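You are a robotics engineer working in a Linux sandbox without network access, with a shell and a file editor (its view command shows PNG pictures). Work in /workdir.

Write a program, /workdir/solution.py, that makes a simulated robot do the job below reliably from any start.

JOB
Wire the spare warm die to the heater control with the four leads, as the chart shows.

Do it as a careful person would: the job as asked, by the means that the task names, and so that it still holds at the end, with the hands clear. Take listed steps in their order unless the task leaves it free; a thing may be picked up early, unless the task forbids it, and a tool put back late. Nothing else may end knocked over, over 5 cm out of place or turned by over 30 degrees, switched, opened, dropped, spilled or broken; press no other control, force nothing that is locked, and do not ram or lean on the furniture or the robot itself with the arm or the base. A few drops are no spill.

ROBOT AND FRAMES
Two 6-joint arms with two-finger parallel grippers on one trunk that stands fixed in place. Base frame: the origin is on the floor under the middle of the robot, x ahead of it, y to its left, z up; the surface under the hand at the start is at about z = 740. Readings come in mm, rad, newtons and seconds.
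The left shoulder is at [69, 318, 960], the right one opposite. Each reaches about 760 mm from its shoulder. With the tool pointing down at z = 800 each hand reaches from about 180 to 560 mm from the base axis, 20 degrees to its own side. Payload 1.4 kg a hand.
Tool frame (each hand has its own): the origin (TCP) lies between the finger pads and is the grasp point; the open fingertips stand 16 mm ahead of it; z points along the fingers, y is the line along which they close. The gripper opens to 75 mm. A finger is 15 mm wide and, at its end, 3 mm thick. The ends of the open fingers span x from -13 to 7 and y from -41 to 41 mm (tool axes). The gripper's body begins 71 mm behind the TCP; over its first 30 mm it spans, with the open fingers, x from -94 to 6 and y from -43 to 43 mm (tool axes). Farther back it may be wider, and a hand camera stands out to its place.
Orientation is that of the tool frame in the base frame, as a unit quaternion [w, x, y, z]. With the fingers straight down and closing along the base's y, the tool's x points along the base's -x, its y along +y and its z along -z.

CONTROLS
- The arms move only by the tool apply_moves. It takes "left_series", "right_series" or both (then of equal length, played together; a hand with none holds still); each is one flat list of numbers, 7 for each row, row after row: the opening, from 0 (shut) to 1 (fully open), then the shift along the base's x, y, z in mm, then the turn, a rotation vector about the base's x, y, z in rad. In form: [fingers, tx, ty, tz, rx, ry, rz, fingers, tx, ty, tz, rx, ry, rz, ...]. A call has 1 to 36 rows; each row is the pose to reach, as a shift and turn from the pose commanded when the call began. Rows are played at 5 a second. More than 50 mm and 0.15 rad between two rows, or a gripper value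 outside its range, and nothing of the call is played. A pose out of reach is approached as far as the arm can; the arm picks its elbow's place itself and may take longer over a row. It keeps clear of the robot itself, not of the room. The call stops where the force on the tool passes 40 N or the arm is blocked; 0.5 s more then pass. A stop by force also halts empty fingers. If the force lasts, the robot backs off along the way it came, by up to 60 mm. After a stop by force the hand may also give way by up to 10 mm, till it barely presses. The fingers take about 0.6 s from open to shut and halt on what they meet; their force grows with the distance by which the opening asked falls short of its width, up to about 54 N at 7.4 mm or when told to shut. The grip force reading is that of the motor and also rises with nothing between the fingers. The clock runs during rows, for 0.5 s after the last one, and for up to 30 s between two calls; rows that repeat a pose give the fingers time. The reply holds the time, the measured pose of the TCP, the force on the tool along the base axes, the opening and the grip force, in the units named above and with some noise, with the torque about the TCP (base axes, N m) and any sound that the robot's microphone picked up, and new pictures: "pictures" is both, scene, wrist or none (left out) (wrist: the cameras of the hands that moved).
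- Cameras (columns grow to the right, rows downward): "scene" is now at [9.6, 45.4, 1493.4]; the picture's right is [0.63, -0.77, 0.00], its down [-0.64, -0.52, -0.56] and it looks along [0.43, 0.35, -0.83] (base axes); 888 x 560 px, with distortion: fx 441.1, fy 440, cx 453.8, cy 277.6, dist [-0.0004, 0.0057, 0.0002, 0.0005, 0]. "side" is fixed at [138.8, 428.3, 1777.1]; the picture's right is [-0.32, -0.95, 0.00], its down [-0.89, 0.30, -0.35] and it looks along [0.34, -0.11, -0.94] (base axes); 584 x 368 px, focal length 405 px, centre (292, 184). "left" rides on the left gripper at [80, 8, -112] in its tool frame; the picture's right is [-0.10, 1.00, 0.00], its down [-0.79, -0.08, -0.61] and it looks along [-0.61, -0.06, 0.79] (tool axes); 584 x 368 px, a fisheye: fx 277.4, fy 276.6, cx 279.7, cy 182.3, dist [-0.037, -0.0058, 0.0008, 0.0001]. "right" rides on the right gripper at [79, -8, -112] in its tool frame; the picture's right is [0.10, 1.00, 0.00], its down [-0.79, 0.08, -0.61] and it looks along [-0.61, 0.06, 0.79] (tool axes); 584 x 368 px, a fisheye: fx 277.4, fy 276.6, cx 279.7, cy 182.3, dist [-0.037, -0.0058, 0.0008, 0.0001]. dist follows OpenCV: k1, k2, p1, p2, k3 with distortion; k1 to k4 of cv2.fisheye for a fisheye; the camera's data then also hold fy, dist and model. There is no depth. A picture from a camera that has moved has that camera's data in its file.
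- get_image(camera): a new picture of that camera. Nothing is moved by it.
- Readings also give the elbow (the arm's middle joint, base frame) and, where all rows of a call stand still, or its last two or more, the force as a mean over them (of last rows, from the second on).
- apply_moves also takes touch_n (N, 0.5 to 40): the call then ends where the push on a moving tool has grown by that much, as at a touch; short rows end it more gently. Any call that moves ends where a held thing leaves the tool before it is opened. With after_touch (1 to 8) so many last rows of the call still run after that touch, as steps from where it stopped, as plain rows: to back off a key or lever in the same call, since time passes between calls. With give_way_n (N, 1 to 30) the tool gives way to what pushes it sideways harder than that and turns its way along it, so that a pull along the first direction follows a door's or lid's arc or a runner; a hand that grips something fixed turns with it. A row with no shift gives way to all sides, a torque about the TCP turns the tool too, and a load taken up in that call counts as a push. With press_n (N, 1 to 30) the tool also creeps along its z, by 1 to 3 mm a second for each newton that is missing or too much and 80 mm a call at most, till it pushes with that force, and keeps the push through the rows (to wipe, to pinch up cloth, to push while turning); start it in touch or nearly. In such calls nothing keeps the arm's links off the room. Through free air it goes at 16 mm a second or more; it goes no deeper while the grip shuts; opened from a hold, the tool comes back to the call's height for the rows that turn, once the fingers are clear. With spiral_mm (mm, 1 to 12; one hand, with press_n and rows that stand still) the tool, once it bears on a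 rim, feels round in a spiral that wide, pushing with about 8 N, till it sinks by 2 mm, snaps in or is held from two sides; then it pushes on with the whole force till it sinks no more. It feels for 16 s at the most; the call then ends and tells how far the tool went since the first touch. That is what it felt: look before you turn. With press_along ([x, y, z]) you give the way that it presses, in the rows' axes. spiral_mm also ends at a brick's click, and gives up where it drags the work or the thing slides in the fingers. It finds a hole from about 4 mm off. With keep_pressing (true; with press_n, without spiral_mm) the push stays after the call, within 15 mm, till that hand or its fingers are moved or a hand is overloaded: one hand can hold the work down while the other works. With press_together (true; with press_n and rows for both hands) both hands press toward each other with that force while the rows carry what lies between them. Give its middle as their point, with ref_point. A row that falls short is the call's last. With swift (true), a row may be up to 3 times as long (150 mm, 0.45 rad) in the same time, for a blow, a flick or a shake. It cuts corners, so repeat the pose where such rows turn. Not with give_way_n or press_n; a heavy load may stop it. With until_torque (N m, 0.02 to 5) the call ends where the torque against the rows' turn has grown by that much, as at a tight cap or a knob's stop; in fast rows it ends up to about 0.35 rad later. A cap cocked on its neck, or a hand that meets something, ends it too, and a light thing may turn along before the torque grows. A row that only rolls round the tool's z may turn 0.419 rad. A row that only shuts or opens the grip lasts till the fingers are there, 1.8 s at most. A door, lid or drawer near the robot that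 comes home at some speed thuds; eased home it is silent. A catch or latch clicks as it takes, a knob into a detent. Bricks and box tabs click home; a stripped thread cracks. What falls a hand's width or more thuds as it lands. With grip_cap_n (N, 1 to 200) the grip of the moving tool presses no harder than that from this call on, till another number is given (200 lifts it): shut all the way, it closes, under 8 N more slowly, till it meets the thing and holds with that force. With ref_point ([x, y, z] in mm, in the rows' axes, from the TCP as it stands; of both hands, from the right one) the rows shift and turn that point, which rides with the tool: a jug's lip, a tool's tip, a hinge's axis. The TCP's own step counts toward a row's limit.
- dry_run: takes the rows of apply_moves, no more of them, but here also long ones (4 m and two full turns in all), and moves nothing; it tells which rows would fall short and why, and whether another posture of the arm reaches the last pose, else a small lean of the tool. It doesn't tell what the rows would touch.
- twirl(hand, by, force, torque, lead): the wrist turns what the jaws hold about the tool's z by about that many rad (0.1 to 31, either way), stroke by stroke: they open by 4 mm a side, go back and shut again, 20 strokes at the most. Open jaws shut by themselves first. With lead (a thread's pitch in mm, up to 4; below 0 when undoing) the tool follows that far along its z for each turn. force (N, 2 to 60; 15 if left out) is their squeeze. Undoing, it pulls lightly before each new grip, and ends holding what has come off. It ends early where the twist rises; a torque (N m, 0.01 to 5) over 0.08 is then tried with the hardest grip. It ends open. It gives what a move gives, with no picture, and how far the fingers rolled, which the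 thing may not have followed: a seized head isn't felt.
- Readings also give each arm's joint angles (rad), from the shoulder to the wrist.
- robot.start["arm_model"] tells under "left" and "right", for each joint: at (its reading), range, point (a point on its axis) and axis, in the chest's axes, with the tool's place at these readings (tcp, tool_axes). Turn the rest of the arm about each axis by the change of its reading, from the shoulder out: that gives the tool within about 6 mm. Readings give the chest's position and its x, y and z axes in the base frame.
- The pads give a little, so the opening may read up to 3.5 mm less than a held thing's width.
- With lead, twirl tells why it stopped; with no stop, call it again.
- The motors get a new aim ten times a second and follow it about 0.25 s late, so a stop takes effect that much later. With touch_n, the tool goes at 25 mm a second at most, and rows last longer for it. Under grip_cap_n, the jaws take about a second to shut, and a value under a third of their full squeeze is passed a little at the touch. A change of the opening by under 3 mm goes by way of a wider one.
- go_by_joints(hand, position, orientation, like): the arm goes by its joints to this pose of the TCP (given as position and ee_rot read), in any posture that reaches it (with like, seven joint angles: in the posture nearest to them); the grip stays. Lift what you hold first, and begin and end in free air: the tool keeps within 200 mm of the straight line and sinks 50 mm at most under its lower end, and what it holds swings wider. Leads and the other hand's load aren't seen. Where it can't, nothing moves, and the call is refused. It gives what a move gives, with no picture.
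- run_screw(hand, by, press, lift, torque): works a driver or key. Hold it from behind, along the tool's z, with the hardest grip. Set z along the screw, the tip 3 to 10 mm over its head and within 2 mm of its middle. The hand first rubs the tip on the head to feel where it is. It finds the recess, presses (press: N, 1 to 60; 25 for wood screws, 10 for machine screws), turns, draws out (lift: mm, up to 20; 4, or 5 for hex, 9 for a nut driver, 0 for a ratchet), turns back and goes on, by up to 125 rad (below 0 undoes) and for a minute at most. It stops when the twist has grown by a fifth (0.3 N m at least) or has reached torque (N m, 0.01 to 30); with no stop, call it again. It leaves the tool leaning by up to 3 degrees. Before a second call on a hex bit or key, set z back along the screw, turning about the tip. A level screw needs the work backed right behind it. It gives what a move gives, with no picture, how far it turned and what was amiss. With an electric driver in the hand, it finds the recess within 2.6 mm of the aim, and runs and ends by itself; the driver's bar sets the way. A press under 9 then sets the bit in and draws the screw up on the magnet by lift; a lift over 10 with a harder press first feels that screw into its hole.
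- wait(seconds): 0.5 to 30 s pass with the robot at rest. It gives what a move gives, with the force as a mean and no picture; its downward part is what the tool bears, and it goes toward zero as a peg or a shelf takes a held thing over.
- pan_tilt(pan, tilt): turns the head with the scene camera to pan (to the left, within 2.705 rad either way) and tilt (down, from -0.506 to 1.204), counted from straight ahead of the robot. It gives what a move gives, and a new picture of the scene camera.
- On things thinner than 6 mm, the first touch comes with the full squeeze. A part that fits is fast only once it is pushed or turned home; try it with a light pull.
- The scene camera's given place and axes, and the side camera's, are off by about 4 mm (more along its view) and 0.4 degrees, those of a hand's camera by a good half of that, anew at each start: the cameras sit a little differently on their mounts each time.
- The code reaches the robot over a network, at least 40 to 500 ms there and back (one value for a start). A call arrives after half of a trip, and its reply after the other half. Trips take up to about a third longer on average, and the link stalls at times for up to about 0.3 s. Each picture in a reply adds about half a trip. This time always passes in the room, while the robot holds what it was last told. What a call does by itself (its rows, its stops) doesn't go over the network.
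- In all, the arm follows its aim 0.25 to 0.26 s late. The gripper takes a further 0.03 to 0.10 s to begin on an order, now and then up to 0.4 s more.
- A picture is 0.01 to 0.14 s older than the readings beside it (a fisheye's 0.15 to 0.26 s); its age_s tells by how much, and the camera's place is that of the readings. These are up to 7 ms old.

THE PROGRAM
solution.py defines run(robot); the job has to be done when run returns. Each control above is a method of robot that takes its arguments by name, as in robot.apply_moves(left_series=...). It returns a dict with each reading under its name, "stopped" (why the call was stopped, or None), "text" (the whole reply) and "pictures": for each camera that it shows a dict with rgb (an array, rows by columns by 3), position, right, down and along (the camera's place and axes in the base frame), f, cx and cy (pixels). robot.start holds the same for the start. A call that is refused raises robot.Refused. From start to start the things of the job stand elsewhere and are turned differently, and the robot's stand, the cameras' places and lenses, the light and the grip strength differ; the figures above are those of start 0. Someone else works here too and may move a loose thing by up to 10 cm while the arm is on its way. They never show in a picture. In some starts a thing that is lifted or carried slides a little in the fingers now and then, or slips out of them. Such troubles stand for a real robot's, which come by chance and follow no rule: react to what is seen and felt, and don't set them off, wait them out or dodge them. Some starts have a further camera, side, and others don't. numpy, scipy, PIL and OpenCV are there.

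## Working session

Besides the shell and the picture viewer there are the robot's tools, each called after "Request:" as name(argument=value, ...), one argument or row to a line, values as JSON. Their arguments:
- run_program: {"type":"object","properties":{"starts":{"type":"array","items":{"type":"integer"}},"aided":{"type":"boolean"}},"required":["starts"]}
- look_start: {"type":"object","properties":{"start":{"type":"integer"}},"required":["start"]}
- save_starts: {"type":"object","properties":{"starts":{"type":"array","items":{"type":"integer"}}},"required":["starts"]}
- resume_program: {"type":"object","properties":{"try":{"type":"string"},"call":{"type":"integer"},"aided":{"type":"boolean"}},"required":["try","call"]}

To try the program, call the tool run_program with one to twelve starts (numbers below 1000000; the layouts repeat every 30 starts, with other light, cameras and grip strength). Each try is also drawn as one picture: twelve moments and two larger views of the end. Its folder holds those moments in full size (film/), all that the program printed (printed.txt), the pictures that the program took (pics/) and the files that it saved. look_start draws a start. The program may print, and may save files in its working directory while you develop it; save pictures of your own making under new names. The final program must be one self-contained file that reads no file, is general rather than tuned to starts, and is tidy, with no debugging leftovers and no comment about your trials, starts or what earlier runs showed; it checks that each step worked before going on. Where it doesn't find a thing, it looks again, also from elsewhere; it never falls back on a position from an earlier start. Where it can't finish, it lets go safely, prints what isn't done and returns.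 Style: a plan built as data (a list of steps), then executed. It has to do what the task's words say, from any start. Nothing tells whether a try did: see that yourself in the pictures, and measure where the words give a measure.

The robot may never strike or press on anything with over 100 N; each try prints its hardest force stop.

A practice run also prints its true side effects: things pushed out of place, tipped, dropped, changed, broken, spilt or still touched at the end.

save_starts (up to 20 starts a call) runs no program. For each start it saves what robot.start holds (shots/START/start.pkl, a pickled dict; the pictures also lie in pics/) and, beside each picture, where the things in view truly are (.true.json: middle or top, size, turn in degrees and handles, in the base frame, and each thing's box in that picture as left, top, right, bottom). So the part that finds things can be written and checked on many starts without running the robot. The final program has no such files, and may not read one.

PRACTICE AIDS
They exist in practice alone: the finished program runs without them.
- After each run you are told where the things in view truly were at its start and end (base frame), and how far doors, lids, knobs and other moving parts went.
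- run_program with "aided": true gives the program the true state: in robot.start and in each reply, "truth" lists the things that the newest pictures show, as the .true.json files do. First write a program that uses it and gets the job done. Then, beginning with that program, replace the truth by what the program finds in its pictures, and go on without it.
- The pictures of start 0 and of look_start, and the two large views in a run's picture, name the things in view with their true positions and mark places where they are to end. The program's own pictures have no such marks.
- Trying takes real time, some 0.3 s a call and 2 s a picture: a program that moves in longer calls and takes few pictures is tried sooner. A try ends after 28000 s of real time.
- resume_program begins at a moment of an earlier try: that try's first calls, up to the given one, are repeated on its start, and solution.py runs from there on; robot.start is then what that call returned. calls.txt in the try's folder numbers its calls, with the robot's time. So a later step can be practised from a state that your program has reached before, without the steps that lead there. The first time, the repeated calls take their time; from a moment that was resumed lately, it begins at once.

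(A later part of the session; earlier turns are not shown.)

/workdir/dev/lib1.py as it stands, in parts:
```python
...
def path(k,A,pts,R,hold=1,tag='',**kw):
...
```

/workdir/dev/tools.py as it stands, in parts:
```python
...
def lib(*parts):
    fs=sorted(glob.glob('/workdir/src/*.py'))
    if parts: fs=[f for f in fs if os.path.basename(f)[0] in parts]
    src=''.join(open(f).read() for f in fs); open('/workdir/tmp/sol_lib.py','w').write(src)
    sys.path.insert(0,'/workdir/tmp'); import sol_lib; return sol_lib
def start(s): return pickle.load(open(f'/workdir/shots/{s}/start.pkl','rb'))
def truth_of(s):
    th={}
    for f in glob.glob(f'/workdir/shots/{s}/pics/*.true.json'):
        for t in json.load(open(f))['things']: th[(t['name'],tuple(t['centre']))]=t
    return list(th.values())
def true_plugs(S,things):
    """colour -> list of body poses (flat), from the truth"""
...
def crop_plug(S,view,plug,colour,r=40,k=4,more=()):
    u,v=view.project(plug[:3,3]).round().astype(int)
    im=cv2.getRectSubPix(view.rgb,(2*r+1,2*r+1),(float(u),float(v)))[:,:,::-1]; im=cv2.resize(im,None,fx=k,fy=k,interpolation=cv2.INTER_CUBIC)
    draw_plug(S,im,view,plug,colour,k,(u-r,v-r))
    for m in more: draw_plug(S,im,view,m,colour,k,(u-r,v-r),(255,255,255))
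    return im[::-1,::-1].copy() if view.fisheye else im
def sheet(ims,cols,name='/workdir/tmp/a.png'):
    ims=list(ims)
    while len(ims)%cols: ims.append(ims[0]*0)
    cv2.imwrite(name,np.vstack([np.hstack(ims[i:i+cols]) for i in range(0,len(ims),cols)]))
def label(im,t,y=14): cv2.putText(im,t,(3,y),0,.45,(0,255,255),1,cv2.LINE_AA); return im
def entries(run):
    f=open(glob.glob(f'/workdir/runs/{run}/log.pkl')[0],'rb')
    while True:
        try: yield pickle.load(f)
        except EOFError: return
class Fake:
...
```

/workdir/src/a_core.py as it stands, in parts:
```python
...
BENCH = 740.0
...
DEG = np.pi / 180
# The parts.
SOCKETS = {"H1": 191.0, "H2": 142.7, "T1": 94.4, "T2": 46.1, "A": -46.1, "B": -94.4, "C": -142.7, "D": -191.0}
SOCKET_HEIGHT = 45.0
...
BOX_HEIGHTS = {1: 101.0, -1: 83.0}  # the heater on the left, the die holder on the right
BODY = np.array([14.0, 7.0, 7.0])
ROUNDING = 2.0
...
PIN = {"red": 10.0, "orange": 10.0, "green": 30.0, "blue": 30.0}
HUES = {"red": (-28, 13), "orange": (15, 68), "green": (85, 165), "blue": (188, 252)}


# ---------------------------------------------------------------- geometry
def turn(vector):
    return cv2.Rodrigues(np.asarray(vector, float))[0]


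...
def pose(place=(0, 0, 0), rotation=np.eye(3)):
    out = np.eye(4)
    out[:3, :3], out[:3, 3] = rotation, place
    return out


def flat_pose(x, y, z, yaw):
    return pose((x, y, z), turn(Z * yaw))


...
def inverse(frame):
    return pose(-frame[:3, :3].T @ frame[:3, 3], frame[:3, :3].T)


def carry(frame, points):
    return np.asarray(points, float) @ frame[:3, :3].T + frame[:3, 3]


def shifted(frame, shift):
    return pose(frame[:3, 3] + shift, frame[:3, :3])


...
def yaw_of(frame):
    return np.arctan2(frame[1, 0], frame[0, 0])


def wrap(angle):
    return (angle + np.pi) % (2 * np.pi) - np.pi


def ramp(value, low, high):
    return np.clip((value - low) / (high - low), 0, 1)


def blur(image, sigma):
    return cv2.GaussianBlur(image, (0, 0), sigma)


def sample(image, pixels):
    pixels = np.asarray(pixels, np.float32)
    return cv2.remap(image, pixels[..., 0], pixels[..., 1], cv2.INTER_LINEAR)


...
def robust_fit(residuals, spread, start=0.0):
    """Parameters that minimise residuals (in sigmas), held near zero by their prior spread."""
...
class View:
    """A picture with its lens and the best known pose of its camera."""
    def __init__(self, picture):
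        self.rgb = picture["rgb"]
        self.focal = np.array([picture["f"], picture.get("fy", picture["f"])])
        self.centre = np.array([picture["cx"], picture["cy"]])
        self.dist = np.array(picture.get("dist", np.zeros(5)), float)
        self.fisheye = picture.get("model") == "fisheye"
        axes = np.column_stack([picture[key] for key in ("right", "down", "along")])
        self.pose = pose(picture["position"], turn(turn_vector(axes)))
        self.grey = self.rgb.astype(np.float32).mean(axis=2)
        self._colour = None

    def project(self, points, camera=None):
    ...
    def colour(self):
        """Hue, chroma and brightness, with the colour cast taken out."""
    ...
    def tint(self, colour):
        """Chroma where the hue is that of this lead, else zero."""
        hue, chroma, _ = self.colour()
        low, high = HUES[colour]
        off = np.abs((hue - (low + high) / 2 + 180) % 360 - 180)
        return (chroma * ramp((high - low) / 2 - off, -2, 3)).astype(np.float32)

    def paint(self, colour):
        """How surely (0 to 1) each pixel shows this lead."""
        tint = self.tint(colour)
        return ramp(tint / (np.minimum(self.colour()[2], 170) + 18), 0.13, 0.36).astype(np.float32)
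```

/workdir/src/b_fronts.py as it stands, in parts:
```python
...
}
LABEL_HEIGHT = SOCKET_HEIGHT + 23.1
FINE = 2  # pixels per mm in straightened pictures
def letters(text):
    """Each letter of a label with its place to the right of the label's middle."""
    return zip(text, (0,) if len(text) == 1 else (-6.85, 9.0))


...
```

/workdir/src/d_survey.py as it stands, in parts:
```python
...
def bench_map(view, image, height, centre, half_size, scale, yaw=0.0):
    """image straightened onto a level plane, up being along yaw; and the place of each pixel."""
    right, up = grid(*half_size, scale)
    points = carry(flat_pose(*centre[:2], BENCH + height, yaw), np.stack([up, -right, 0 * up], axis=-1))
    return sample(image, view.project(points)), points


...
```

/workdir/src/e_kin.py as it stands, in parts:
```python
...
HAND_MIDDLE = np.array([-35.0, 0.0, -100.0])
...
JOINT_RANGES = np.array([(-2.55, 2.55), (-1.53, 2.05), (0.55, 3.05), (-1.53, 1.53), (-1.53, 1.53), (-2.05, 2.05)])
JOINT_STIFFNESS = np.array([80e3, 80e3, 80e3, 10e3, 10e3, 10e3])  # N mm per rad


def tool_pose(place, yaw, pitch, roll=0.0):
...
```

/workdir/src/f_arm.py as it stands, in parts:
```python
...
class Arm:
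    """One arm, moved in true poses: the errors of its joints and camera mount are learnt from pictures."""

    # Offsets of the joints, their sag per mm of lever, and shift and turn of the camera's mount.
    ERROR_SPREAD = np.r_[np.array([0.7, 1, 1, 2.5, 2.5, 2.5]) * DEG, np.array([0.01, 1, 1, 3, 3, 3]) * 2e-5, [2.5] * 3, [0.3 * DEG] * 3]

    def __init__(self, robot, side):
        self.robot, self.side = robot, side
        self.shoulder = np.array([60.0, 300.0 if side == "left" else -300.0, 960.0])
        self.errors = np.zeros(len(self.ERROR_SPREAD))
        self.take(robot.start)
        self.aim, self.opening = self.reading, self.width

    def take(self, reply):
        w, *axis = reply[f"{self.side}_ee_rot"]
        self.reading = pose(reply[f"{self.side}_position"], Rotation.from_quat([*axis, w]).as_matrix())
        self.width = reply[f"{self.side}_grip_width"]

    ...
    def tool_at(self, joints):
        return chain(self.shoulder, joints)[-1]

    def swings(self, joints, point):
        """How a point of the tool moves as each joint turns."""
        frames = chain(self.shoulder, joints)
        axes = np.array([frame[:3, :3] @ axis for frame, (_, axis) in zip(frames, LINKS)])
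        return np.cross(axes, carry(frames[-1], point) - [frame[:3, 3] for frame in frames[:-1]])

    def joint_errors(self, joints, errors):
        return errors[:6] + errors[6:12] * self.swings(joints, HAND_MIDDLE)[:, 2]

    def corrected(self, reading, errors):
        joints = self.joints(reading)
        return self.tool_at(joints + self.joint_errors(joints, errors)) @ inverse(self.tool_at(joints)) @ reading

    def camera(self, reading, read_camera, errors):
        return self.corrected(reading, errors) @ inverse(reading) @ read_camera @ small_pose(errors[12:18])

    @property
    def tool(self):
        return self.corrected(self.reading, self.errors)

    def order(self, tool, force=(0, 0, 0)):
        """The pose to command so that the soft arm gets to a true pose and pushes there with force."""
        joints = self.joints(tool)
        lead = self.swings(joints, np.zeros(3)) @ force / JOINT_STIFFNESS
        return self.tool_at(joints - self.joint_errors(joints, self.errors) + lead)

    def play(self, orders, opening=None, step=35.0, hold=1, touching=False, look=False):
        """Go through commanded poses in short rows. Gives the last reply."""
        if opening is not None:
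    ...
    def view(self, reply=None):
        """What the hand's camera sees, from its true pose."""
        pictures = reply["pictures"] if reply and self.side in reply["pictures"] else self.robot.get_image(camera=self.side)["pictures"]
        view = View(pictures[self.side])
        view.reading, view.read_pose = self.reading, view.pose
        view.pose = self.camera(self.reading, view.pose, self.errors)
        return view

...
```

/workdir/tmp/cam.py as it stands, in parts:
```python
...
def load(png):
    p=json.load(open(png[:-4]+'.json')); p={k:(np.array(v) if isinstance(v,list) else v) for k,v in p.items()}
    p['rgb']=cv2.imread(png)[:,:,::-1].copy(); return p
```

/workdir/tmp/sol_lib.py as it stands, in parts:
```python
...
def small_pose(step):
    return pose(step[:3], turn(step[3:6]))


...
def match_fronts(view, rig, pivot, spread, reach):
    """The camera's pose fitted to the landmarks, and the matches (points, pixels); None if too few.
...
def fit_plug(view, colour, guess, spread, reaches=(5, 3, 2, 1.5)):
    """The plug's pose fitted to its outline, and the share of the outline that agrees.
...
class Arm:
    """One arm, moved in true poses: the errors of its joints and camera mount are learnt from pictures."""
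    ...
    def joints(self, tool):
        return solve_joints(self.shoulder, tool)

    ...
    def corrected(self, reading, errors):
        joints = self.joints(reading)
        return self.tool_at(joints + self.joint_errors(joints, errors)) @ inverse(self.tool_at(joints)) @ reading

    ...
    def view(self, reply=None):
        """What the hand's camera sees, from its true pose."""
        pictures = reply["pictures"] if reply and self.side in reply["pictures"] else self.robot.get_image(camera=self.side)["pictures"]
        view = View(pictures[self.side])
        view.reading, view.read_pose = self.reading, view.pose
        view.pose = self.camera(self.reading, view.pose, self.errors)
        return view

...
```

```bash
cd /workdir && python3 - <<'E'
s=open('/workdir/src/a_core.py').read()
s=s.replace('{"H1": 191.0, "H2": 142.7, "T1": 94.4, "T2": 46.1, "A": -46.1, "B": -94.4, "C": -142.7, "D": -191.0}','{"H1": 191.3, "H2": 142.9, "T1": 94.6, "T2": 46.2, "A": -46.3, "B": -94.7, "C": -143.0, "D": -191.3}')
open('/workdir/src/a_core.py','w').write(s)
s=open('/workdir/src/b_fronts.py').read()
s=s.replace("SOCKET_HEIGHT + 23.1","SOCKET_HEIGHT + 22.95").replace('(-6.85, 9.0))','(-6.85, 8.2 if text == "T1" else 9.0))')
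open('/workdir/src/b_fronts.py','w').write(s)
s=open('/workdir/src/c_plugs.py').read()
s+='''# Points round a plug, seen from above, with their outward normals.
RIM = np.array([(x, y * 7, 0, 0, y, 0) for x in (-10, -5, 0, 5, 10) for y in (-1, 1)]
               + [(x * 14, y, 0, x, 0, 0) for x in (-1, 1) for y in (-4.5, -3.5, 3.5, 4.5)], float)
STUBS = np.array([[(-26 - run * np.cos(bend), run * np.sin(bend), -1 - run / 8) for run in (5, 10, 15, 20)]
                  for bend in np.linspace(-0.6, 0.6, 7)])


def search_plug(view, colour, centre, reach, yaws):
    """The best fitting pose of a plug that lies on the bench near centre, and its score (good from 0.7)."""
    paint = view.paint(colour)

    def best_of(centre, offsets, yaws):
        places = centre + np.array([(x, y, 0) for x in offsets for y in offsets])
        best = -np.inf, None
        for yaw in yaws:
            def painted(points):
                return sample(paint, view.project(places[:, None] + points.reshape(-1, 3) @ turn(Z * yaw).T))

            sight = turn(Z * -yaw) @ (centre - view.pose[:3, 3])
            upward = np.outer(np.sign(RIM[:, 3:] @ sight), Z)
            inside = painted(RIM[:, :3] - 2.5 * RIM[:, 3:] + 4.5 * upward)
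            outside = painted(RIM[:, :3] + 2.5 * RIM[:, 3:] + 8.5 * upward)
            behind, ahead = (painted(STUBS * (way, 1, 1)).reshape(len(places), len(STUBS), -1).mean(axis=2).max(axis=1) for way in (1, -1))
            scores = (inside - outside).mean(axis=1) + 0.3 * (behind - ahead)
            if scores.max() > best[0]:
                best = scores.max(), flat_pose(*places[scores.argmax()], yaw)
        return best

    _, plug = best_of(np.r_[centre[:2], BENCH + BODY[2]], np.arange(-reach, reach + 1, 2.5), yaws)
    score, plug = best_of(plug[:3, 3], np.arange(-3, 3.1, 1), yaw_of(plug) + np.arange(-12, 13, 3) * DEG)
    return plug, score


'''
open('/workdir/src/c_plugs.py','w').write(s)
s=open('/workdir/src/a_core.py').read()
s=s.replace('''        self._colour = None
''','''        self._colour, self._paints = None, {}
''').replace('''        tint = self.tint(colour)
        return ramp(tint / (np.minimum(self.colour()[2], 170) + 18), 0.13, 0.36).astype(np.float32)
''','''        if colour not in self._paints:
            share = self.tint(colour) / (np.minimum(self.colour()[2], 170) + 18)
            self._paints[colour] = ramp(share, 0.13, 0.36).astype(np.float32)
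        return self._paints[colour]
''')
open('/workdir/src/a_core.py','w').write(s)
s=open('/workdir/src/d_survey.py').read()
s+='''def box_distance(points, boxes):
    """The distance of each point from the nearest of some boxes (low corner, high corner); negative inside."""
    boxes = np.asarray(boxes, float)
    beyond = np.maximum(boxes[:, 0] - points[..., None, :], points[..., None, :] - boxes[:, 1])
    return (np.linalg.norm(np.maximum(beyond, 0), axis=-1) + np.minimum(beyond.max(axis=-1), 0)).min(axis=-1)


def hidden(view, rig, points):
    """Which points of the bench lie behind the boxes or the chart, as the camera sees it."""
    eye, points = carry(inverse(rig), view.pose[:3, 3]), carry(inverse(rig), points)
    covered = np.zeros(points.shape[:-1], bool)
    for box in np.array(RIG_BOXES[:3] + [CHART_BOX]):
        shares = (box[:, None, None] - eye) / (points - eye + 1e-9)
        covered |= shares.min(axis=0).max(axis=-1) < np.minimum(shares.max(axis=0).min(axis=-1), 1)
    return covered


class Lead:
    """What one picture shows of a lead on the bench: its loose plugs, and points and directions along its cable."""

    def __init__(self, view, rig, colour, unseen):
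        self.colour = colour
        paint, points = bench_map(view, view.paint(colour), 4, *BENCH_AREA(rig))
        paint *= ~unseen
        self.plugs = []
        thick = blur(paint, 2.5)
        tops = np.argwhere((thick > 0.6) & (thick == cv2.dilate(thick, np.ones((15, 15)))))
        found = [search_plug(view, colour, points[row, col], 7.5, np.arange(0, 360, 15) * DEG) for row, col in tops[:12]]
        for plug, score in sorted(found, key=lambda item: -item[1]):
            if score > 0.55 and all(np.linalg.norm(plug[:2, 3] - other[:2, 3]) > 20 for other in self.plugs):
                self.plugs.append(plug)
        self.scores = sorted((score for _, score in found), reverse=True)


def BENCH_AREA(rig):
    return carry(rig, (-45, 0, 0)), (585, 275), 0.5, yaw_of(rig)


'''
open('/workdir/src/d_survey.py','w').write(s)
s=open('/workdir/src/a_core.py').read()
s=s.replace("BODY = np","""RIG_BOXES = [((0, 14, 0), (92, 223, 101)), ((0, -223, 0), (92, -14, 83)), ((25, -145, 0), (80, -90, 130)), ((-4, -252, 0), (96, 252, 6))]
CHART_BOX = ((110, -330, 0), (450, 330, 330))
BODY = np""",1)
open('/workdir/src/a_core.py','w').write(s)
E
cat > tmp/p1.py <<'E'
import sys; sys.path.insert(0,'/workdir/dev')
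from tools import *
import time
S=lib('a','b','c','d'); rigs=pickle.load(open('/workdir/tmp/rigs.pkl','rb')); D=S.DEG
bad=[]; errs=[]
for s in range(50):
    st=start(s); v=S.View(st['pictures']['scene']); rig=rigs[s]
    if s in (5,27,32,38,39,47): rig=S.flat_pose(540,330,740,0)
    th=json.load(open(f'/workdir/shots/{s}/pics/000_scene.true.json'))['things']; tp=true_plugs(S,truth_of(s))
    t=time.time(); _,pts=S.bench_map(v,v.grey,4,*S.BENCH_AREA(rig)); un=S.hidden(v,rig,pts); line=''; off=[]
    for c in S.PIN:
        L=S.Lead(v,rig,c,un); line+=f' | {c} '+' '.join('%.2f'%x for x in L.scores[:4])
        for p in L.plugs:
            m=min(tp[c],key=lambda q:np.linalg.norm(q[:2,3]-p[:2,3])) if tp[c] else None
            if m is None or np.linalg.norm(m[:2,3]-p[:2,3])>32 or abs(S.wrap(S.yaw_of(m)-S.yaw_of(p)))>25*D: bad.append(label(crop_plug(S,v,p,c,25,4),f'{s} {c} false')); line+=' X'
            else: off.append(np.r_[p[:2,3]-m[:2,3],S.wrap(S.yaw_of(p)-S.yaw_of(m))/D])
        for m in tp[c]:
            if not any(np.linalg.norm(m[:2,3]-p[:2,3])<32 for p in L.plugs) and any(t['name']==c+' plug' and np.linalg.norm(t['centre']-m[:3,3])<12 for t in th): bad.append(label(crop_plug(S,v,m,c,25,4),f'{s} {c} missed')); line+=' M'
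    off=np.array(off); errs+=list(off-np.r_[off[:,:2].mean(0),0])
    print(s,line,'rig',(rig[:2,3]-off[:,:2].mean(0)).round(),'%.1fs'%(time.time()-t))
print(np.std(errs,0)); sheet(bad[:48],8)
E
python3 tmp/p1.py
```

```text
0  | red 1.26 0.85 | orange 1.26 0.78 | green 0.91 M | blue 1.26 1.12 rig [540. 328.] 0.5s
1  | red 1.26 1.10 | orange 1.29 1.22 | green 1.03 M | blue 1.25 1.18 rig [540. 327.] 0.4s
2  | red 1.29 1.20 | orange 1.28 1.18 | green 0.98 | blue 1.24 1.23 rig [541. 328.] 0.4s
3  | red 1.30 1.28 | orange 1.26 1.17 | green 1.03 0.92 | blue 1.18 1.17 rig [500. 190.] 0.4s
4  | red 1.25 0.54 M | orange 1.28 0.92 | green 0.78 M | blue 1.15 1.09 rig [542. 330.] 0.4s
5  | red 1.25 0.68 X M | orange 1.23 1.19 | green 0.77 0.70 X | blue 1.01 M rig [542. 326.] 0.4s
6  | red 1.18 M | orange 1.20 M | green 0.79 0.60 | blue 1.01 1.00 rig [539. 327.] 0.4s
7  | red 1.25 0.75 | orange 1.26 0.58 X | green 0.85 M | blue 1.19 0.45 M rig [539. 328.] 0.4s
8  | red 1.24 1.22 | orange 1.25 1.15 | green 0.81 0.47 M | blue 1.15 1.11 rig [540. 330.] 0.4s
9  | red 1.08 0.88 | orange 1.21 1.14 | green  M M | blue 0.99 0.70 rig [538. 326.] 0.4s
10  | red 1.20 1.05 | orange 1.15 1.14 | green 0.69 M | blue 1.13 0.88 rig [537. 327.] 0.4s
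11  | red 1.24 1.07 | orange 1.20 1.17 | green 0.83 0.75 | blue 1.14 M rig [539. 329.] 0.4s
12  | red 0.74 0.68 | orange 1.25 1.23 | green 0.85 M | blue 1.13 0.99 rig [541. 333.] 0.4s
13  | red 1.26 1.17 | orange 1.28 1.16 | green 0.93 0.86 | blue 1.21 1.19 rig [543. 331.] 0.4s
14  | red 1.21 1.20 | orange 1.28 1.16 | green 0.79 M | blue 1.10 1.08 rig [540. 329.] 0.4s
15  | red 1.30 1.28 | orange 1.28 1.15 | green 1.06 M | blue 1.27 1.26 rig [431. 263.] 0.4s
16  | red 1.30 1.18 | orange 1.30 M | green 1.07 0.99 | blue 1.29 1.26 rig [432. 263.] 0.4s
17  | red  M M | orange 1.23 M | green 0.57 M | blue 1.09 0.65 X rig [539. 326.] 0.4s
18  | red 1.17 M | orange 1.17 0.98 | green 0.85 M | blue 1.09 M rig [539. 325.] 0.4s
19  | red 1.26 1.25 | orange 1.28 0.96 | green 1.00 0.97 | blue 1.24 1.15 rig [502. 193.] 0.5s
20  | red 1.18 M | orange 1.29 1.26 | green 0.81 0.49 M | blue 1.26 1.12 rig [539. 327.] 0.4s
21  | red 1.27 1.25 | orange 1.23 0.88 | green 0.96 M | blue 1.21 M rig [534. 332.] 0.4s
22  | red  M M | orange 1.24 0.98 X | green 0.93 0.77 | blue 1.18 1.13 rig [539. 329.] 0.4s
23  | red 0.98 M | orange 1.28 1.24 | green 0.96 M | blue 1.10 M rig [540. 327.] 0.3s
24  | red 1.26 1.18 | orange 1.30 1.20 | green 0.93 0.85 | blue 1.17 1.15 rig [430. 262.] 0.4s
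25  | red 1.25 1.23 | orange 1.23 1.21 | green 1.01 0.93 | blue 1.21 1.13 rig [502. 193.] 0.4s
26  | red 1.20 M | orange 1.27 M | green 0.87 M | blue 1.09 M rig [542. 328.] 0.3s
27  | red 1.25 0.53 M | orange 1.29 1.23 | green 0.76 M | blue 1.19 1.17 rig [539. 337.] 0.4s
28  | red 1.29 1.27 | orange 1.25 1.22 | green 0.99 0.95 | blue 1.26 1.23 rig [499. 192.] 0.4s
29  | red 1.28 1.26 | orange 1.30 1.21 | green 1.00 0.97 | blue 1.29 1.28 rig [501. 192.] 0.4s
30  | red 1.25 0.84 | orange 1.26 1.00 | green 0.85 M | blue 1.23 1.17 rig [540. 328.] 0.4s
31  | red 1.28 1.21 | orange 1.29 1.28 | green 0.89 M | blue 1.19 M rig [542. 330.] 0.4s
32  | red  M M | orange 1.25 M | green  M | blue 1.16 1.15 rig [532. 327.] 0.3s
33  | red 1.29 1.24 | orange 1.27 1.16 | green 0.94 0.83 | blue 1.19 1.15 rig [501. 191.] 0.4s
34  | red 1.29 M | orange 1.29 1.26 | green 0.93 M | blue 1.27 M rig [536. 327.] 0.4s
35  | red 1.29 M | orange 1.28 1.26 | green 0.98 0.91 | blue 1.26 1.16 rig [539. 328.] 0.4s
36  | red 1.22 M | orange 1.27 0.57 X M | green 0.97 0.85 | blue 1.19 0.41 M rig [539. 328.] 0.4s
37  | red 1.23 0.89 | orange 1.18 0.90 0.60 X | green 0.74 M | blue 1.08 M rig [539. 330.] 0.4s
38  | red 0.66 0.62 | orange 1.23 0.93 | green 0.82 0.67 | blue 0.78 M rig [539. 328.] 0.4s
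39  | red 1.19 M | orange 1.24 1.24 | green  M M | blue 1.20 0.82 rig [539. 315.] 0.4s
40  | red 1.20 1.12 | orange 1.24 1.18 | green 0.77 M | blue 1.13 0.93 rig [535. 326.] 0.4s
41  | red 1.27 M | orange 1.27 1.21 | green 0.87 M | blue 1.22 0.87 rig [538. 328.] 0.4s
42  | red 1.28 0.79 | orange 1.28 1.05 | green  M M | blue 1.23 0.78 rig [539. 327.] 0.4s
43  | red 1.24 M | orange 1.27 1.19 | green 1.01 0.73 | blue 1.26 1.15 rig [538. 328.] 0.4s
44  | red 1.17 M | orange 1.15 0.58 | green 0.90 M | blue 1.13 M rig [539. 328.] 0.4s
45  | red 1.27 1.25 | orange 1.25 1.02 | green 0.92 M | blue 1.22 1.11 rig [430. 263.] 0.4s
46  | red 1.28 1.13 | orange 1.28 M | green 0.94 M | blue 1.15 1.12 rig [431. 262.] 0.4s
47  | red 1.24 M | orange 1.28 1.26 | green 0.59 M | blue 1.24 0.94 rig [544. 321.] 0.4s
48  | red 1.27 0.89 | orange 1.22 1.16 | green 0.91 0.82 | blue 1.11 M rig [542. 328.] 0.4s
49  | red 1.21 1.18 | orange 1.27 1.09 | green 0.95 0.74 | blue 1.18 1.17 rig [500. 190.] 0.4s
[1.53 2.75 3.76]
```

```bash
cd /workdir && cat > tmp/c4.py <<'E'
import sys; sys.path.insert(0,'/workdir/dev')
from tools import *
import time
from scipy.optimize import least_squares
S=lib('a','b','c','d','e','f'); D=S.DEG
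for run,true in (('012_start5',(540,329,0)),('012_start15',(431,263,45)),('012_start29',(501,192,45))):
    E=list(entries(run)); st=E[0][2]; rig=[d for n,t,d in E if t=='rig'][0]; V=[d for n,t,d in E if t=='view' and d[2] is not None]
    arm=S.Arm(Fake(st),'left'); lens=S.View(st['pictures']['left']); T=S.flat_pose(true[0],true[1],740,true[2]*D)
    def cam(d,x):
        e=x[:18].copy(); e[:6]+=x[21:27]*np.sign(d[3]); A=arm.corrected(d[0],e)
        if x[27:33].any(): e2=e.copy(); e2[:6]+=x[27:33]; A[:3,3]=arm.corrected(d[0],e2)[:3,3]
        A[:3,3]+=S.turn(S.Z*arm.joints(d[0])[0])@x[33:36]
        return A@S.inverse(d[0])@d[1]@S.small_pose(e[12:18])
    for name,rs,sep,shift in (('free rig',20,0,0),('true rig',1,0,0),('sep',1,1,0),('shift',1,0,1),('shift free',20,0,1)):
        spread=np.r_[arm.ERROR_SPREAD*([2]*6+[2]*6+[1]*6),rs,rs,rs*.05*D,[.3*D]*6,[3*D*sep]*6,[15*shift]*3]
        def rigof(x): return T@S.flat_pose(x[18],x[19],0,x[20])
        def res(x): return np.concatenate([(lens.project(S.carry(rigof(x)@S.inverse(rig),d[2][1]),cam(d,x))-d[2][2]).ravel() for d in V])
        x=least_squares(lambda u:np.r_[res(u*spread)/1.,u],np.zeros(36),method='lm').x*spread
        print(run,name,'rms %.3f'%res(x).std(),'rig',rigof(x)[:2,3],'%.2f'%(S.yaw_of(rigof(x))/D),'off',x[:6]/D,'sag',x[7:11]*1e5,'mount',x[12:15])
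        if sep: print('       pos offs',(x[:6]+x[27:33])/D)
        if shift: print('       shift',x[33:36])
E
python3 tmp/c4.py
```

```text
012_start5 free rig rms 0.527 rig [540.16 329.46] -0.18 off [ 0.34 -1.19  0.73 -0.35  0.25 -2.3 ] sag [-4.32  2.95 -3.63  5.29] mount [2.14 0.68 0.72]
012_start5 true rig rms 0.528 rig [540.09 330.28] -0.03 off [ 0.44 -1.22  0.75 -0.37  0.25 -2.32] sag [-4.41  3.02 -4.02  5.24] mount [2.07 0.68 0.75]
012_start5 sep rms 0.483 rig [540.4  330.01] -0.02 off [ 0.51 -0.74  0.39 -0.73  0.21 -2.23] sag [-7.14  3.72 -9.85 -1.67] mount [ 1.41 -0.26  1.94]
       pos offs [ 0.35 -2.35  1.32 -0.93  0.2  -1.05]
012_start5 shift rms 0.485 rig [540.28 330.02] -0.02 off [ 0.42  1.08 -0.59 -0.84  0.23 -2.31] sag [-0.04 -2.02 -6.23 -4.1 ] mount [ 1.96 -0.55  2.11]
       shift [-2.7  -0.2   8.14]
012_start5 shift free rms 0.484 rig [540.38 329.23] -0.16 off [ 0.31  1.1  -0.63 -0.82  0.23 -2.29] sag [ 0.04 -2.08 -5.93 -3.97] mount [ 2.   -0.55  2.09]
       shift [-2.73 -0.13  8.04]
012_start15 free rig rms 0.515 rig [415.12 265.92] 45.05 off [-0.14 -0.2   0.12  3.36 -1.28  2.72] sag [-0.63 -3.11 -5.25 -9.05] mount [ 0.15 -2.   -2.98]
012_start15 true rig rms 0.607 rig [420.1 265.3] 44.98 off [-0.19  0.51 -1.02  3.48 -1.83  2.9 ] sag [  1.21  -6.01  -3.28 -19.29] mount [-0.42 -3.11 -1.23]
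012_start15 sep rms 0.606 rig [420.63 265.88] 44.97 off [-0.39  0.32 -0.24  2.9  -1.51  2.74] sag [  1.49  -5.67  -3.64 -15.79] mount [-1.03 -3.05 -1.83]
       pos offs [-0.04  0.7  -1.1   3.62 -1.98  2.09]
012_start15 shift rms 0.622 rig [425.61 263.56] 45.00 off [-0.07 -1.1   0.19  3.84 -1.38  2.96] sag [-2.91 -0.98 -7.95 -4.36] mount [-0.03 -2.78 -2.5 ]
       shift [ 9.58  2.14 -3.05]
012_start15 shift free rms 0.508 rig [413.52 266.5 ] 45.04 off [-0.14 -0.3   0.08  3.54 -1.37  2.71] sag [-1.05 -2.22 -4.9  -8.38] mount [ 0.05 -1.08 -3.25]
       shift [-2.18 -0.5  -1.62]
012_start29 free rig rms 0.517 rig [492.19 193.32] 44.97 off [ 0.1  -0.68  0.32  1.91  0.64  5.57] sag [ -2.75  -0.45  -6.31 -12.02] mount [ 1.23 -0.43 -0.51]
012_start29 true rig rms 0.546 rig [494.5  193.32] 45.01 off [ 0.14 -0.11 -0.32  2.07  0.42  5.61] sag [ -1.5   -1.7   -4.85 -16.12] mount [ 1.24 -0.55  0.21]
012_start29 sep rms 0.537 rig [495.5  194.01] 44.99 off [-0.15  0.05 -0.18  1.68  0.57  5.43] sag [ -0.95  -1.77  -5.05 -19.62] mount [ 0.14 -0.1   0.08]
       pos offs [ 0.17  0.19 -0.54  2.32 -0.06  5.36]
012_start29 shift rms 0.529 rig [498.68 192.06] 45.01 off [ 0.35 -0.53  0.2   1.78  0.8   5.68] sag [ -2.41  -2.2   -7.46 -11.8 ] mount [ 1.29 -2.1   0.35]
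       shift [7.16 0.83 2.78]
012_start29 shift free rms 0.506 rig [493.36 192.65] 44.95 off [ 0.15 -0.31  0.22  1.67  0.74  5.59] sag [ -1.9   -2.09  -6.94 -14.27] mount [ 1.34 -1.59 -0.09]
       shift [ 1.87 -0.08  2.88]
```

```bash
cd /workdir && cat > tmp/p2.py <<'E'
import sys; sys.path.insert(0,'/workdir/dev')
from tools import *
S=lib('a','b','c','d'); rigs=pickle.load(open('/workdir/tmp/rigs.pkl','rb')); D=S.DEG
ims=[]
for s in (6,10,12,14,9,5):
    v=S.View(start(s)['pictures']['scene']); rig=rigs[s]
    if s in (5,27,32,38,39,47): rig=S.flat_pose(540,330,740,0)
    a=(S.carry(rig,(-110,0,0)),(450,160),1,S.yaw_of(rig))
    im=S.bench_map(v,v.rgb,4,*a)[0][:,:,::-1]; out=np.zeros(im.shape)
    for c,k in {'red':(0,0,255),'orange':(0,160,255),'green':(0,255,0),'blue':(255,100,0)}.items(): out+=S.bench_map(v,v.paint(c),4,*a)[0][...,None]*k
    ims+=[label(im.copy(),str(s)),out.clip(0,255).astype(np.uint8)]
sheet(ims,2)
E
python3 tmp/p2.py
```

```text
(no output)
```

View /workdir/tmp/a.png

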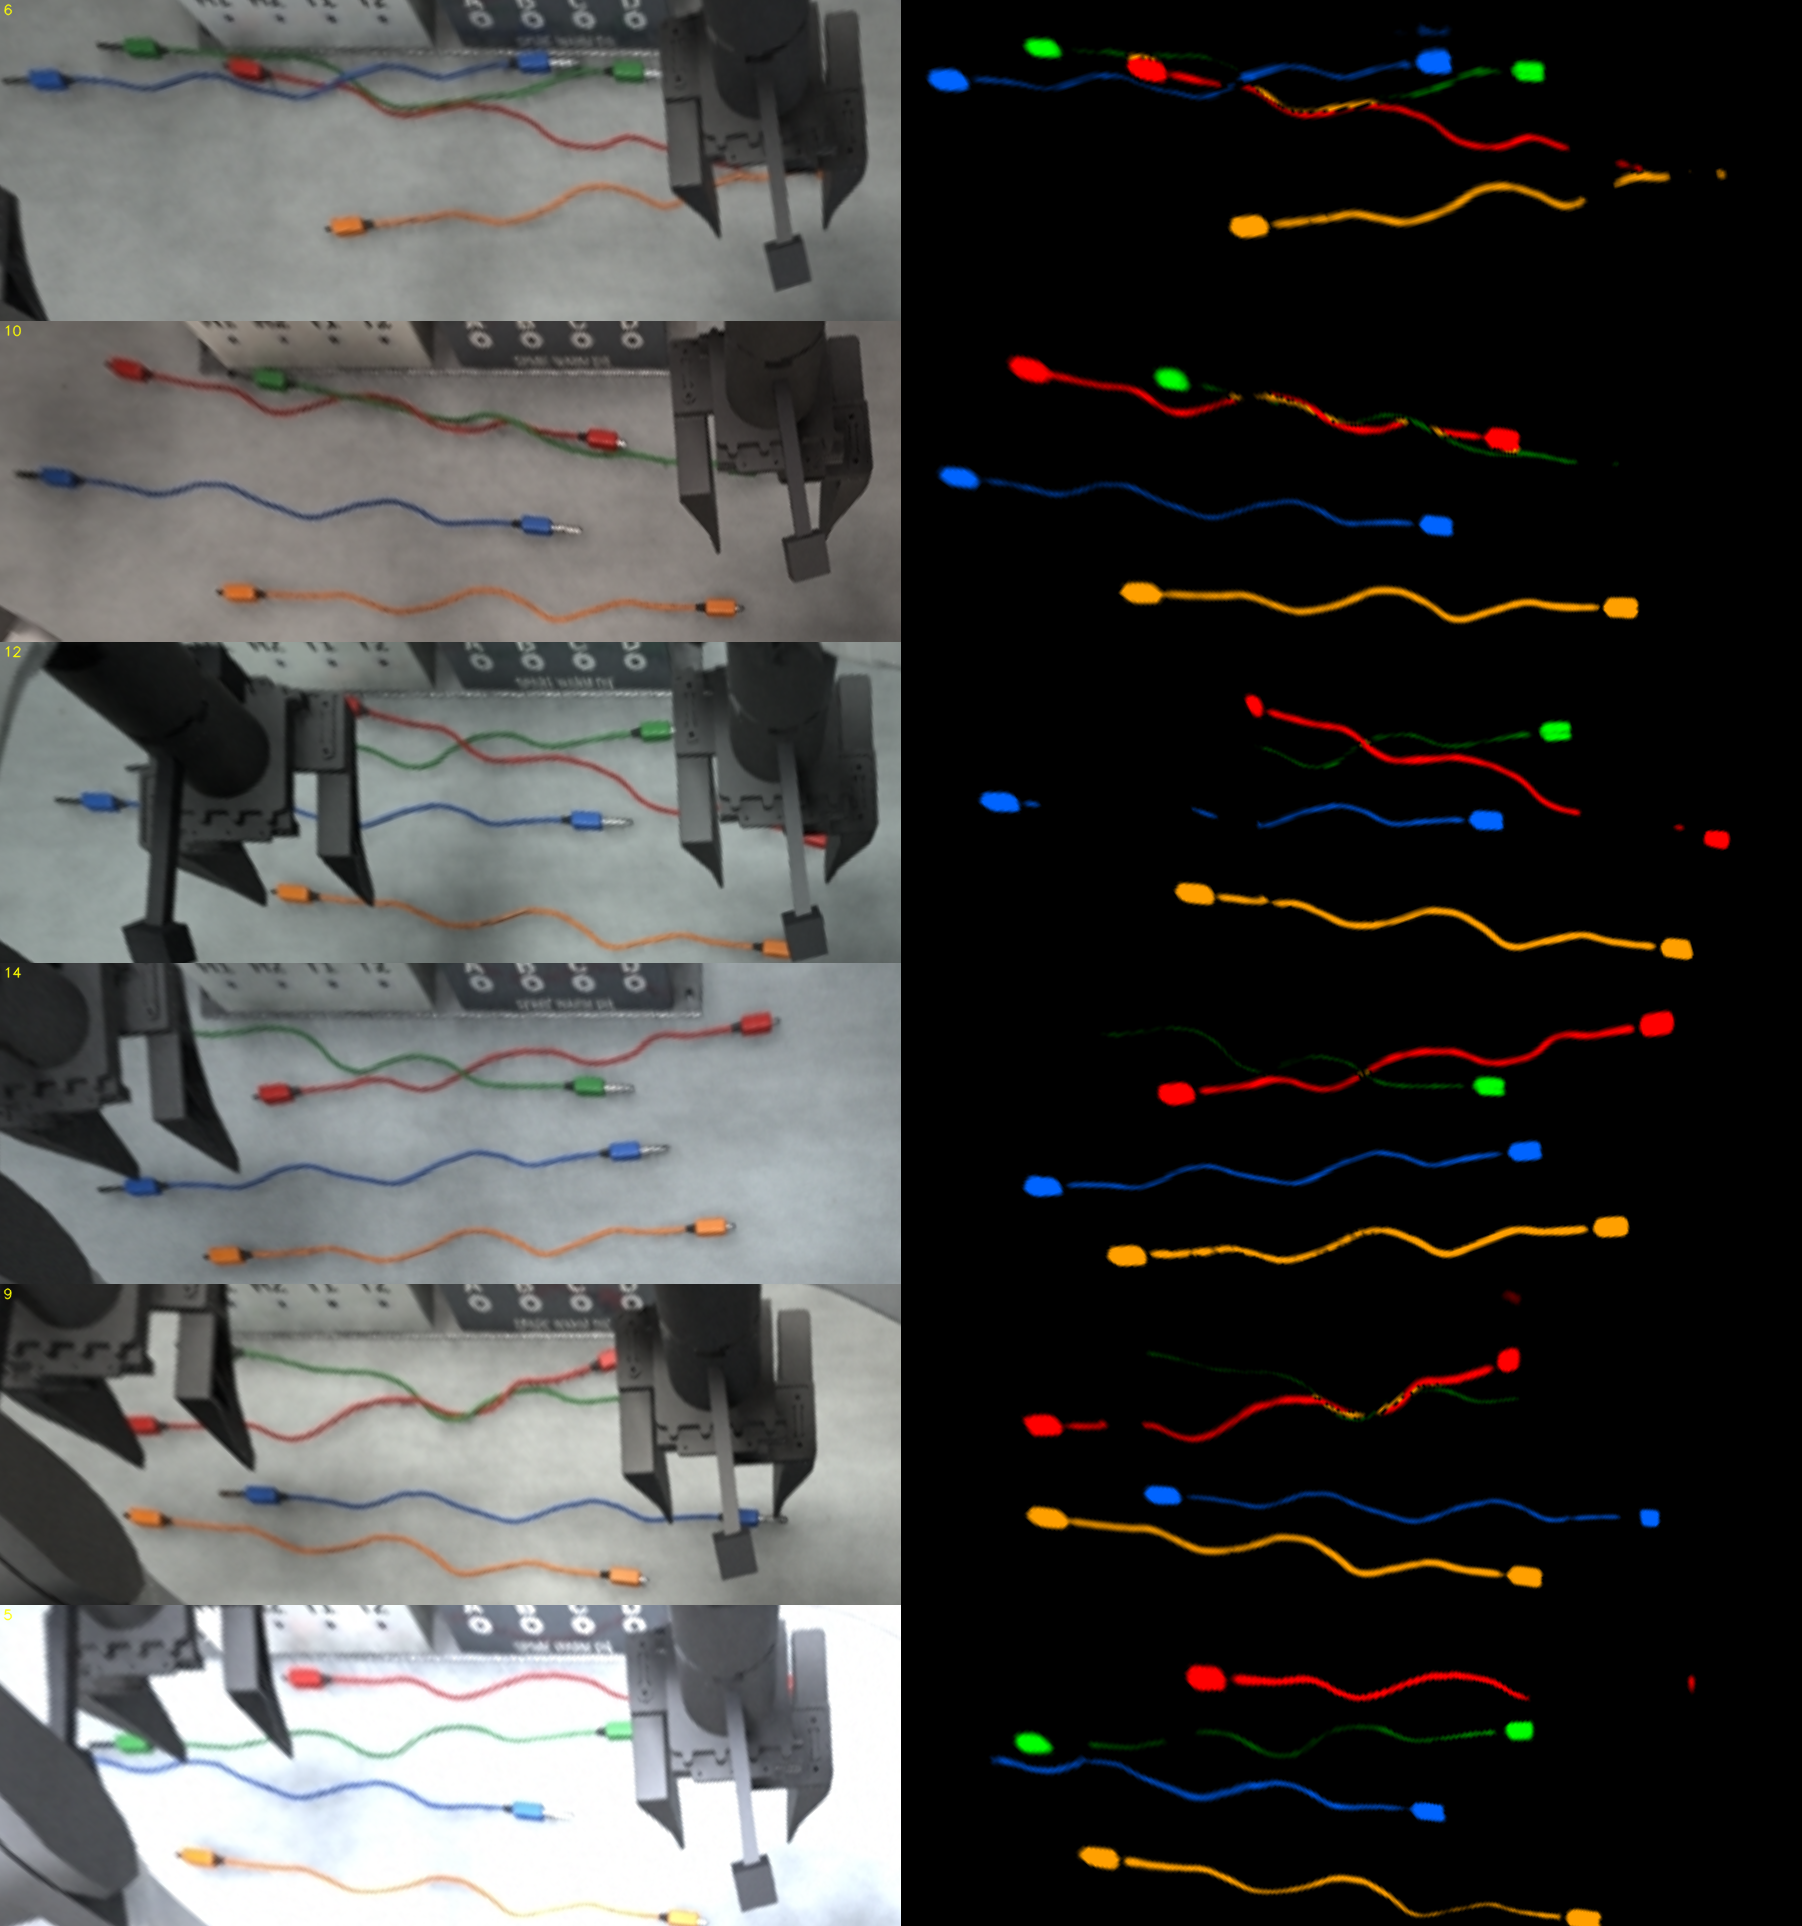

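```bash
cd /workdir && python3 - <<'E'
s=open('/workdir/src/a_core.py').read()
s=s.replace('''"blue": (188, 252)}
''','''"blue": (188, 252)}
VIVID = {"red": 0.36, "orange": 0.36, "green": 0.2, "blue": 0.3}  # chroma over brightness that is surely a lead
''').replace("ramp(share, 0.13, 0.36)","ramp(share / VIVID[colour], 0.36, 1)")
open('/workdir/src/a_core.py','w').write(s)
s=open('/workdir/src/f_arm.py').read()
a=s.index("    # Offsets of the joints"); b=s.index("    def __init__")
s=s[:a]+'''    # How far off they may be: the joints' zeros, the arm's foot, and the shift and turn of the camera's mount.
    ERROR_SPREAD = np.r_[np.array([1, 0.7, 0.7, 2.5, 2.5, 3]) * DEG, 20, 20, 8, [2.5] * 3, [0.3 * DEG] * 3]

'''+s[b:]
a=s.index("    def joint_errors"); b=s.index("    @property")
s=s[:a]+'''    def joint_errors(self, joints, errors):
        return errors[:6] - JOINT_SAG * self.swings(joints, HAND_MIDDLE)[:, 2]

    def corrected(self, reading, errors):
        joints = self.joints(reading)
        tool = self.tool_at(joints + self.joint_errors(joints, errors)) @ inverse(self.tool_at(joints)) @ reading
        return shifted(tool, errors[6:9])

    def camera(self, view, errors):
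        return self.corrected(view.reading, errors) @ view.mount @ small_pose(errors[9:])

    def learn(self, view, points, pixels):
        """Refit the errors to all landmarks seen so far."""
        self.sightings.append((view, points, pixels))

        def misses(errors):
            return np.concatenate([(seen.project(known, self.camera(seen, errors)) - found).ravel() for seen, known, found in self.sightings])

        for slack in (10, 1.5) if len(self.sightings) < 4 else (1.5,):
            self.errors = robust_fit(lambda errors: misses(errors) / slack, self.ERROR_SPREAD, self.errors)

'''+s[b:]
s=s.replace('''        joints = self.joints(tool)
        lead =''','''        joints = self.joints(shifted(tool, -self.errors[6:9]))
        lead =''').replace('''        view.reading, view.read_pose = self.reading, view.pose
        view.pose = self.camera(self.reading, view.pose, self.errors)
''','''        view.reading, view.mount = self.reading, inverse(self.reading) @ view.pose
        view.pose = self.camera(view, self.errors)
''').replace("self.errors = np.zeros(len(self.ERROR_SPREAD))","self.errors, self.sightings = np.zeros(len(self.ERROR_SPREAD)), []")
open('/workdir/src/f_arm.py','w').write(s)
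s=open('/workdir/src/e_kin.py').read()
s=s.replace("# N mm per rad\n","# N mm per rad\nJOINT_SAG = np.array([0, 15, 18, 58, 58, 0]) * 1e-6  # unread give in rad per mm of the hand's lever\n")
open('/workdir/src/e_kin.py','w').write(s)
E
cat > tmp/f1.py <<'E'
import sys; sys.path.insert(0,'/workdir/dev')
from tools import *
import time
S=lib(); D=S.DEG
rig=S.flat_pose(540.0,329.15,740,0); arm=S.Arm(Fake(start(13)),'left')
for tag,side,p,R,r in pickle.load(open(f'/workdir/runs/005_start13/log.pkl','rb'))+pickle.load(open(f'/workdir/runs/007_start13/log.pkl','rb'))[:14]:
    if 'left' not in r['pictures'] or 'left_ee_rot' not in r: continue
    arm.take(r); v=arm.view(r); m=S.match_fronts(v,rig,arm.tool[:3,3],(8,4*D),18)
    if m: t=time.time(); arm.learn(v,m[1],m[2])
print(arm.errors[:6]/D,arm.errors[6:12],arm.errors[12:]/D,time.time()-t)
ims=[]; held=None
for tag,side,p,R,r in pickle.load(open(f'/workdir/runs/007_start13/log.pkl','rb')):
    if 'left' not in r['pictures']: continue
    arm.take(r); v=arm.view(r); T=arm.tool
    tr=min((t for t in r['truth'] if t['name']=='red plug'),key=lambda t:np.linalg.norm(t['centre']-T[:3,3]))
    if tag in('hover','low','up'):
        t=time.time(); P,sc=S.search_plug(v,'red',T[:3,3]+[0,8,0],20,np.arange(60,121,10)*D); t=time.time()-t
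        F,sh=S.fit_plug(v,'red',P,np.r_[4,3,1,3*D,3*D,5*D]); print(tag,'search',P[:3,3],S.yaw_of(P)/D,sc,t)
        for c in ('orange','blue'):
            tp=min(true_plugs(S,truth_of(13))[c],key=lambda q:-q[1,3]); P2,sc=S.search_plug(v,c,tp[:3,3]+[5,8,0],20,np.arange(60,121,10)*D); F2,sh2=S.fit_plug(v,c,P2,np.r_[4,3,1,3*D,3*D,5*D])
            print('     ',c,tp[:3,3],P2[:3,3],'%.2f'%sc,F2[:3,3],'%.1f %.2f'%(S.yaw_of(F2)/D,sh2))
            if tag=='low': ims.append(label(crop_plug(S,v,F2,c,35,4,[P2]),c))
    elif tag in ('open','away'): continue
    else:
        if held is None:
            held=S.inverse(T)@F; x=held[:3,0].copy(); x[1]=0; x/=np.linalg.norm(x); held=S.pose(held[:3,3]*[1,0,1],np.column_stack([x,S.Y,np.cross(x,S.Y)]))
        P=T@held; F,sh=S.fit_plug(v,'red',P,np.r_[4,2,2,.7*D,2.5*D,.7*D])
    H=S.inverse(T)@F
    print(tag,'fit',F[:3,3],'true',tr['centre'],tr['tilt'],'yaw %.1f pitch %.1f share %.2f'%(S.yaw_of(F)/D,-np.arcsin(F[2,0])/D,sh),'in hand',H[:3,3])
    ims.append(label(crop_plug(S,v,F,'red',35,4),tag))
sheet(ims[:12],6)
E
python3 tmp/f1.py
```

```text
[ 0.1   0.08  0.3  -1.45 -0.11 -2.64] [-0.58 -0.5   7.48  0.02  0.47 -3.73] [-0.19  0.17  0.1 ] 0.4187183380126953
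low search [437.13 527.21 747.  ] 90.0 1.1543317 0.06221270561218262
      orange [338.14 511.99 747.  ] [332.14 519.99 747.  ] 1.30 [330.73 517.28 747.03] 81.1 0.98
      blue [355.54 609.02 747.  ] [351.54 616.52 747.  ] 1.05 [349.61 618.61 746.69] 91.4 1.00
low fit [436.72 524.75 746.12] true [438.0, 521.0, 747.0] 90 yaw 90.4 pitch 1.2 share 1.00 in hand [ 7.73  6.13 24.16]
up search [437.54 522.17 747.  ] 90.0 0.98776925 0.0611112117767334
      orange [338.14 511.99 747.  ] [329.64 522.49 747.  ] 1.30 [331.22 516.38 747.69] 81.1 0.93
      blue [355.54 609.02 747.  ] [351.54 616.52 747.  ] 1.10 [349.91 618.44 747.14] 91.5 0.96
up fit [437.34 523.93 746.98] true [438.0, 521.0, 747.0] 90 yaw 89.7 pitch -1.9 share 0.86 in hand [ 1.21  5.44 14.47]
shut fit [442.96 522.3  748.3 ] true [444.0, 520.0, 748.0] 89 yaw 92.6 pitch -0.1 share 0.98 in hand [ 1.93 -0.5  12.48]
lift fit [440.48 525.4  800.42] true [441.0, 521.0, 801.0] 89 yaw 92.7 pitch 0.9 share 0.97 in hand [ 0.53 -0.39 14.97]
turn fit [477.34 516.5  810.49] true [473.0, 516.0, 811.0] 91 yaw -0.0 pitch -3.1 share 1.00 in hand [-0.26 -0.5  15.85]
pre fit [499.31 517.82 781.43] true [495.0, 519.0, 783.0] 91 yaw -0.0 pitch -2.6 share 1.00 in hand [-0.13 -0.35 15.81]
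servo fit [511.89 518.93 781.79] true [507.0, 520.0, 783.0] 91 yaw 0.0 pitch -3.9 share 1.00 in hand [-0.23 -0.31 15.74]
servo fit [514.43 520.09 782.94] true [511.0, 521.0, 784.0] 91 yaw -0.3 pitch -3.5 share 0.98 in hand [ 0.33 -0.28 15.04]
servo fit [515.   520.05 782.81] true [511.0, 521.0, 784.0] 91 yaw -0.1 pitch -4.1 share 1.00 in hand [-0.05 -0.3  15.48]
servo fit [515.55 519.03 782.77] true [511.0, 520.0, 784.0] 91 yaw 0.1 pitch -3.5 share 1.00 in hand [ 0.08 -0.22 15.56]
spiral fit [521.88 518.33 785.8 ] true [515.0, 519.0, 790.0] 79 yaw 0.6 pitch 8.3 share 1.00 in hand [-0.31 -0.17 15.92]
rest fit [522.18 518.31 785.64] true [515.0, 519.0, 790.0] 79 yaw 0.4 pitch 8.5 share 1.00 in hand [-0.4  -0.18 16.16]
```

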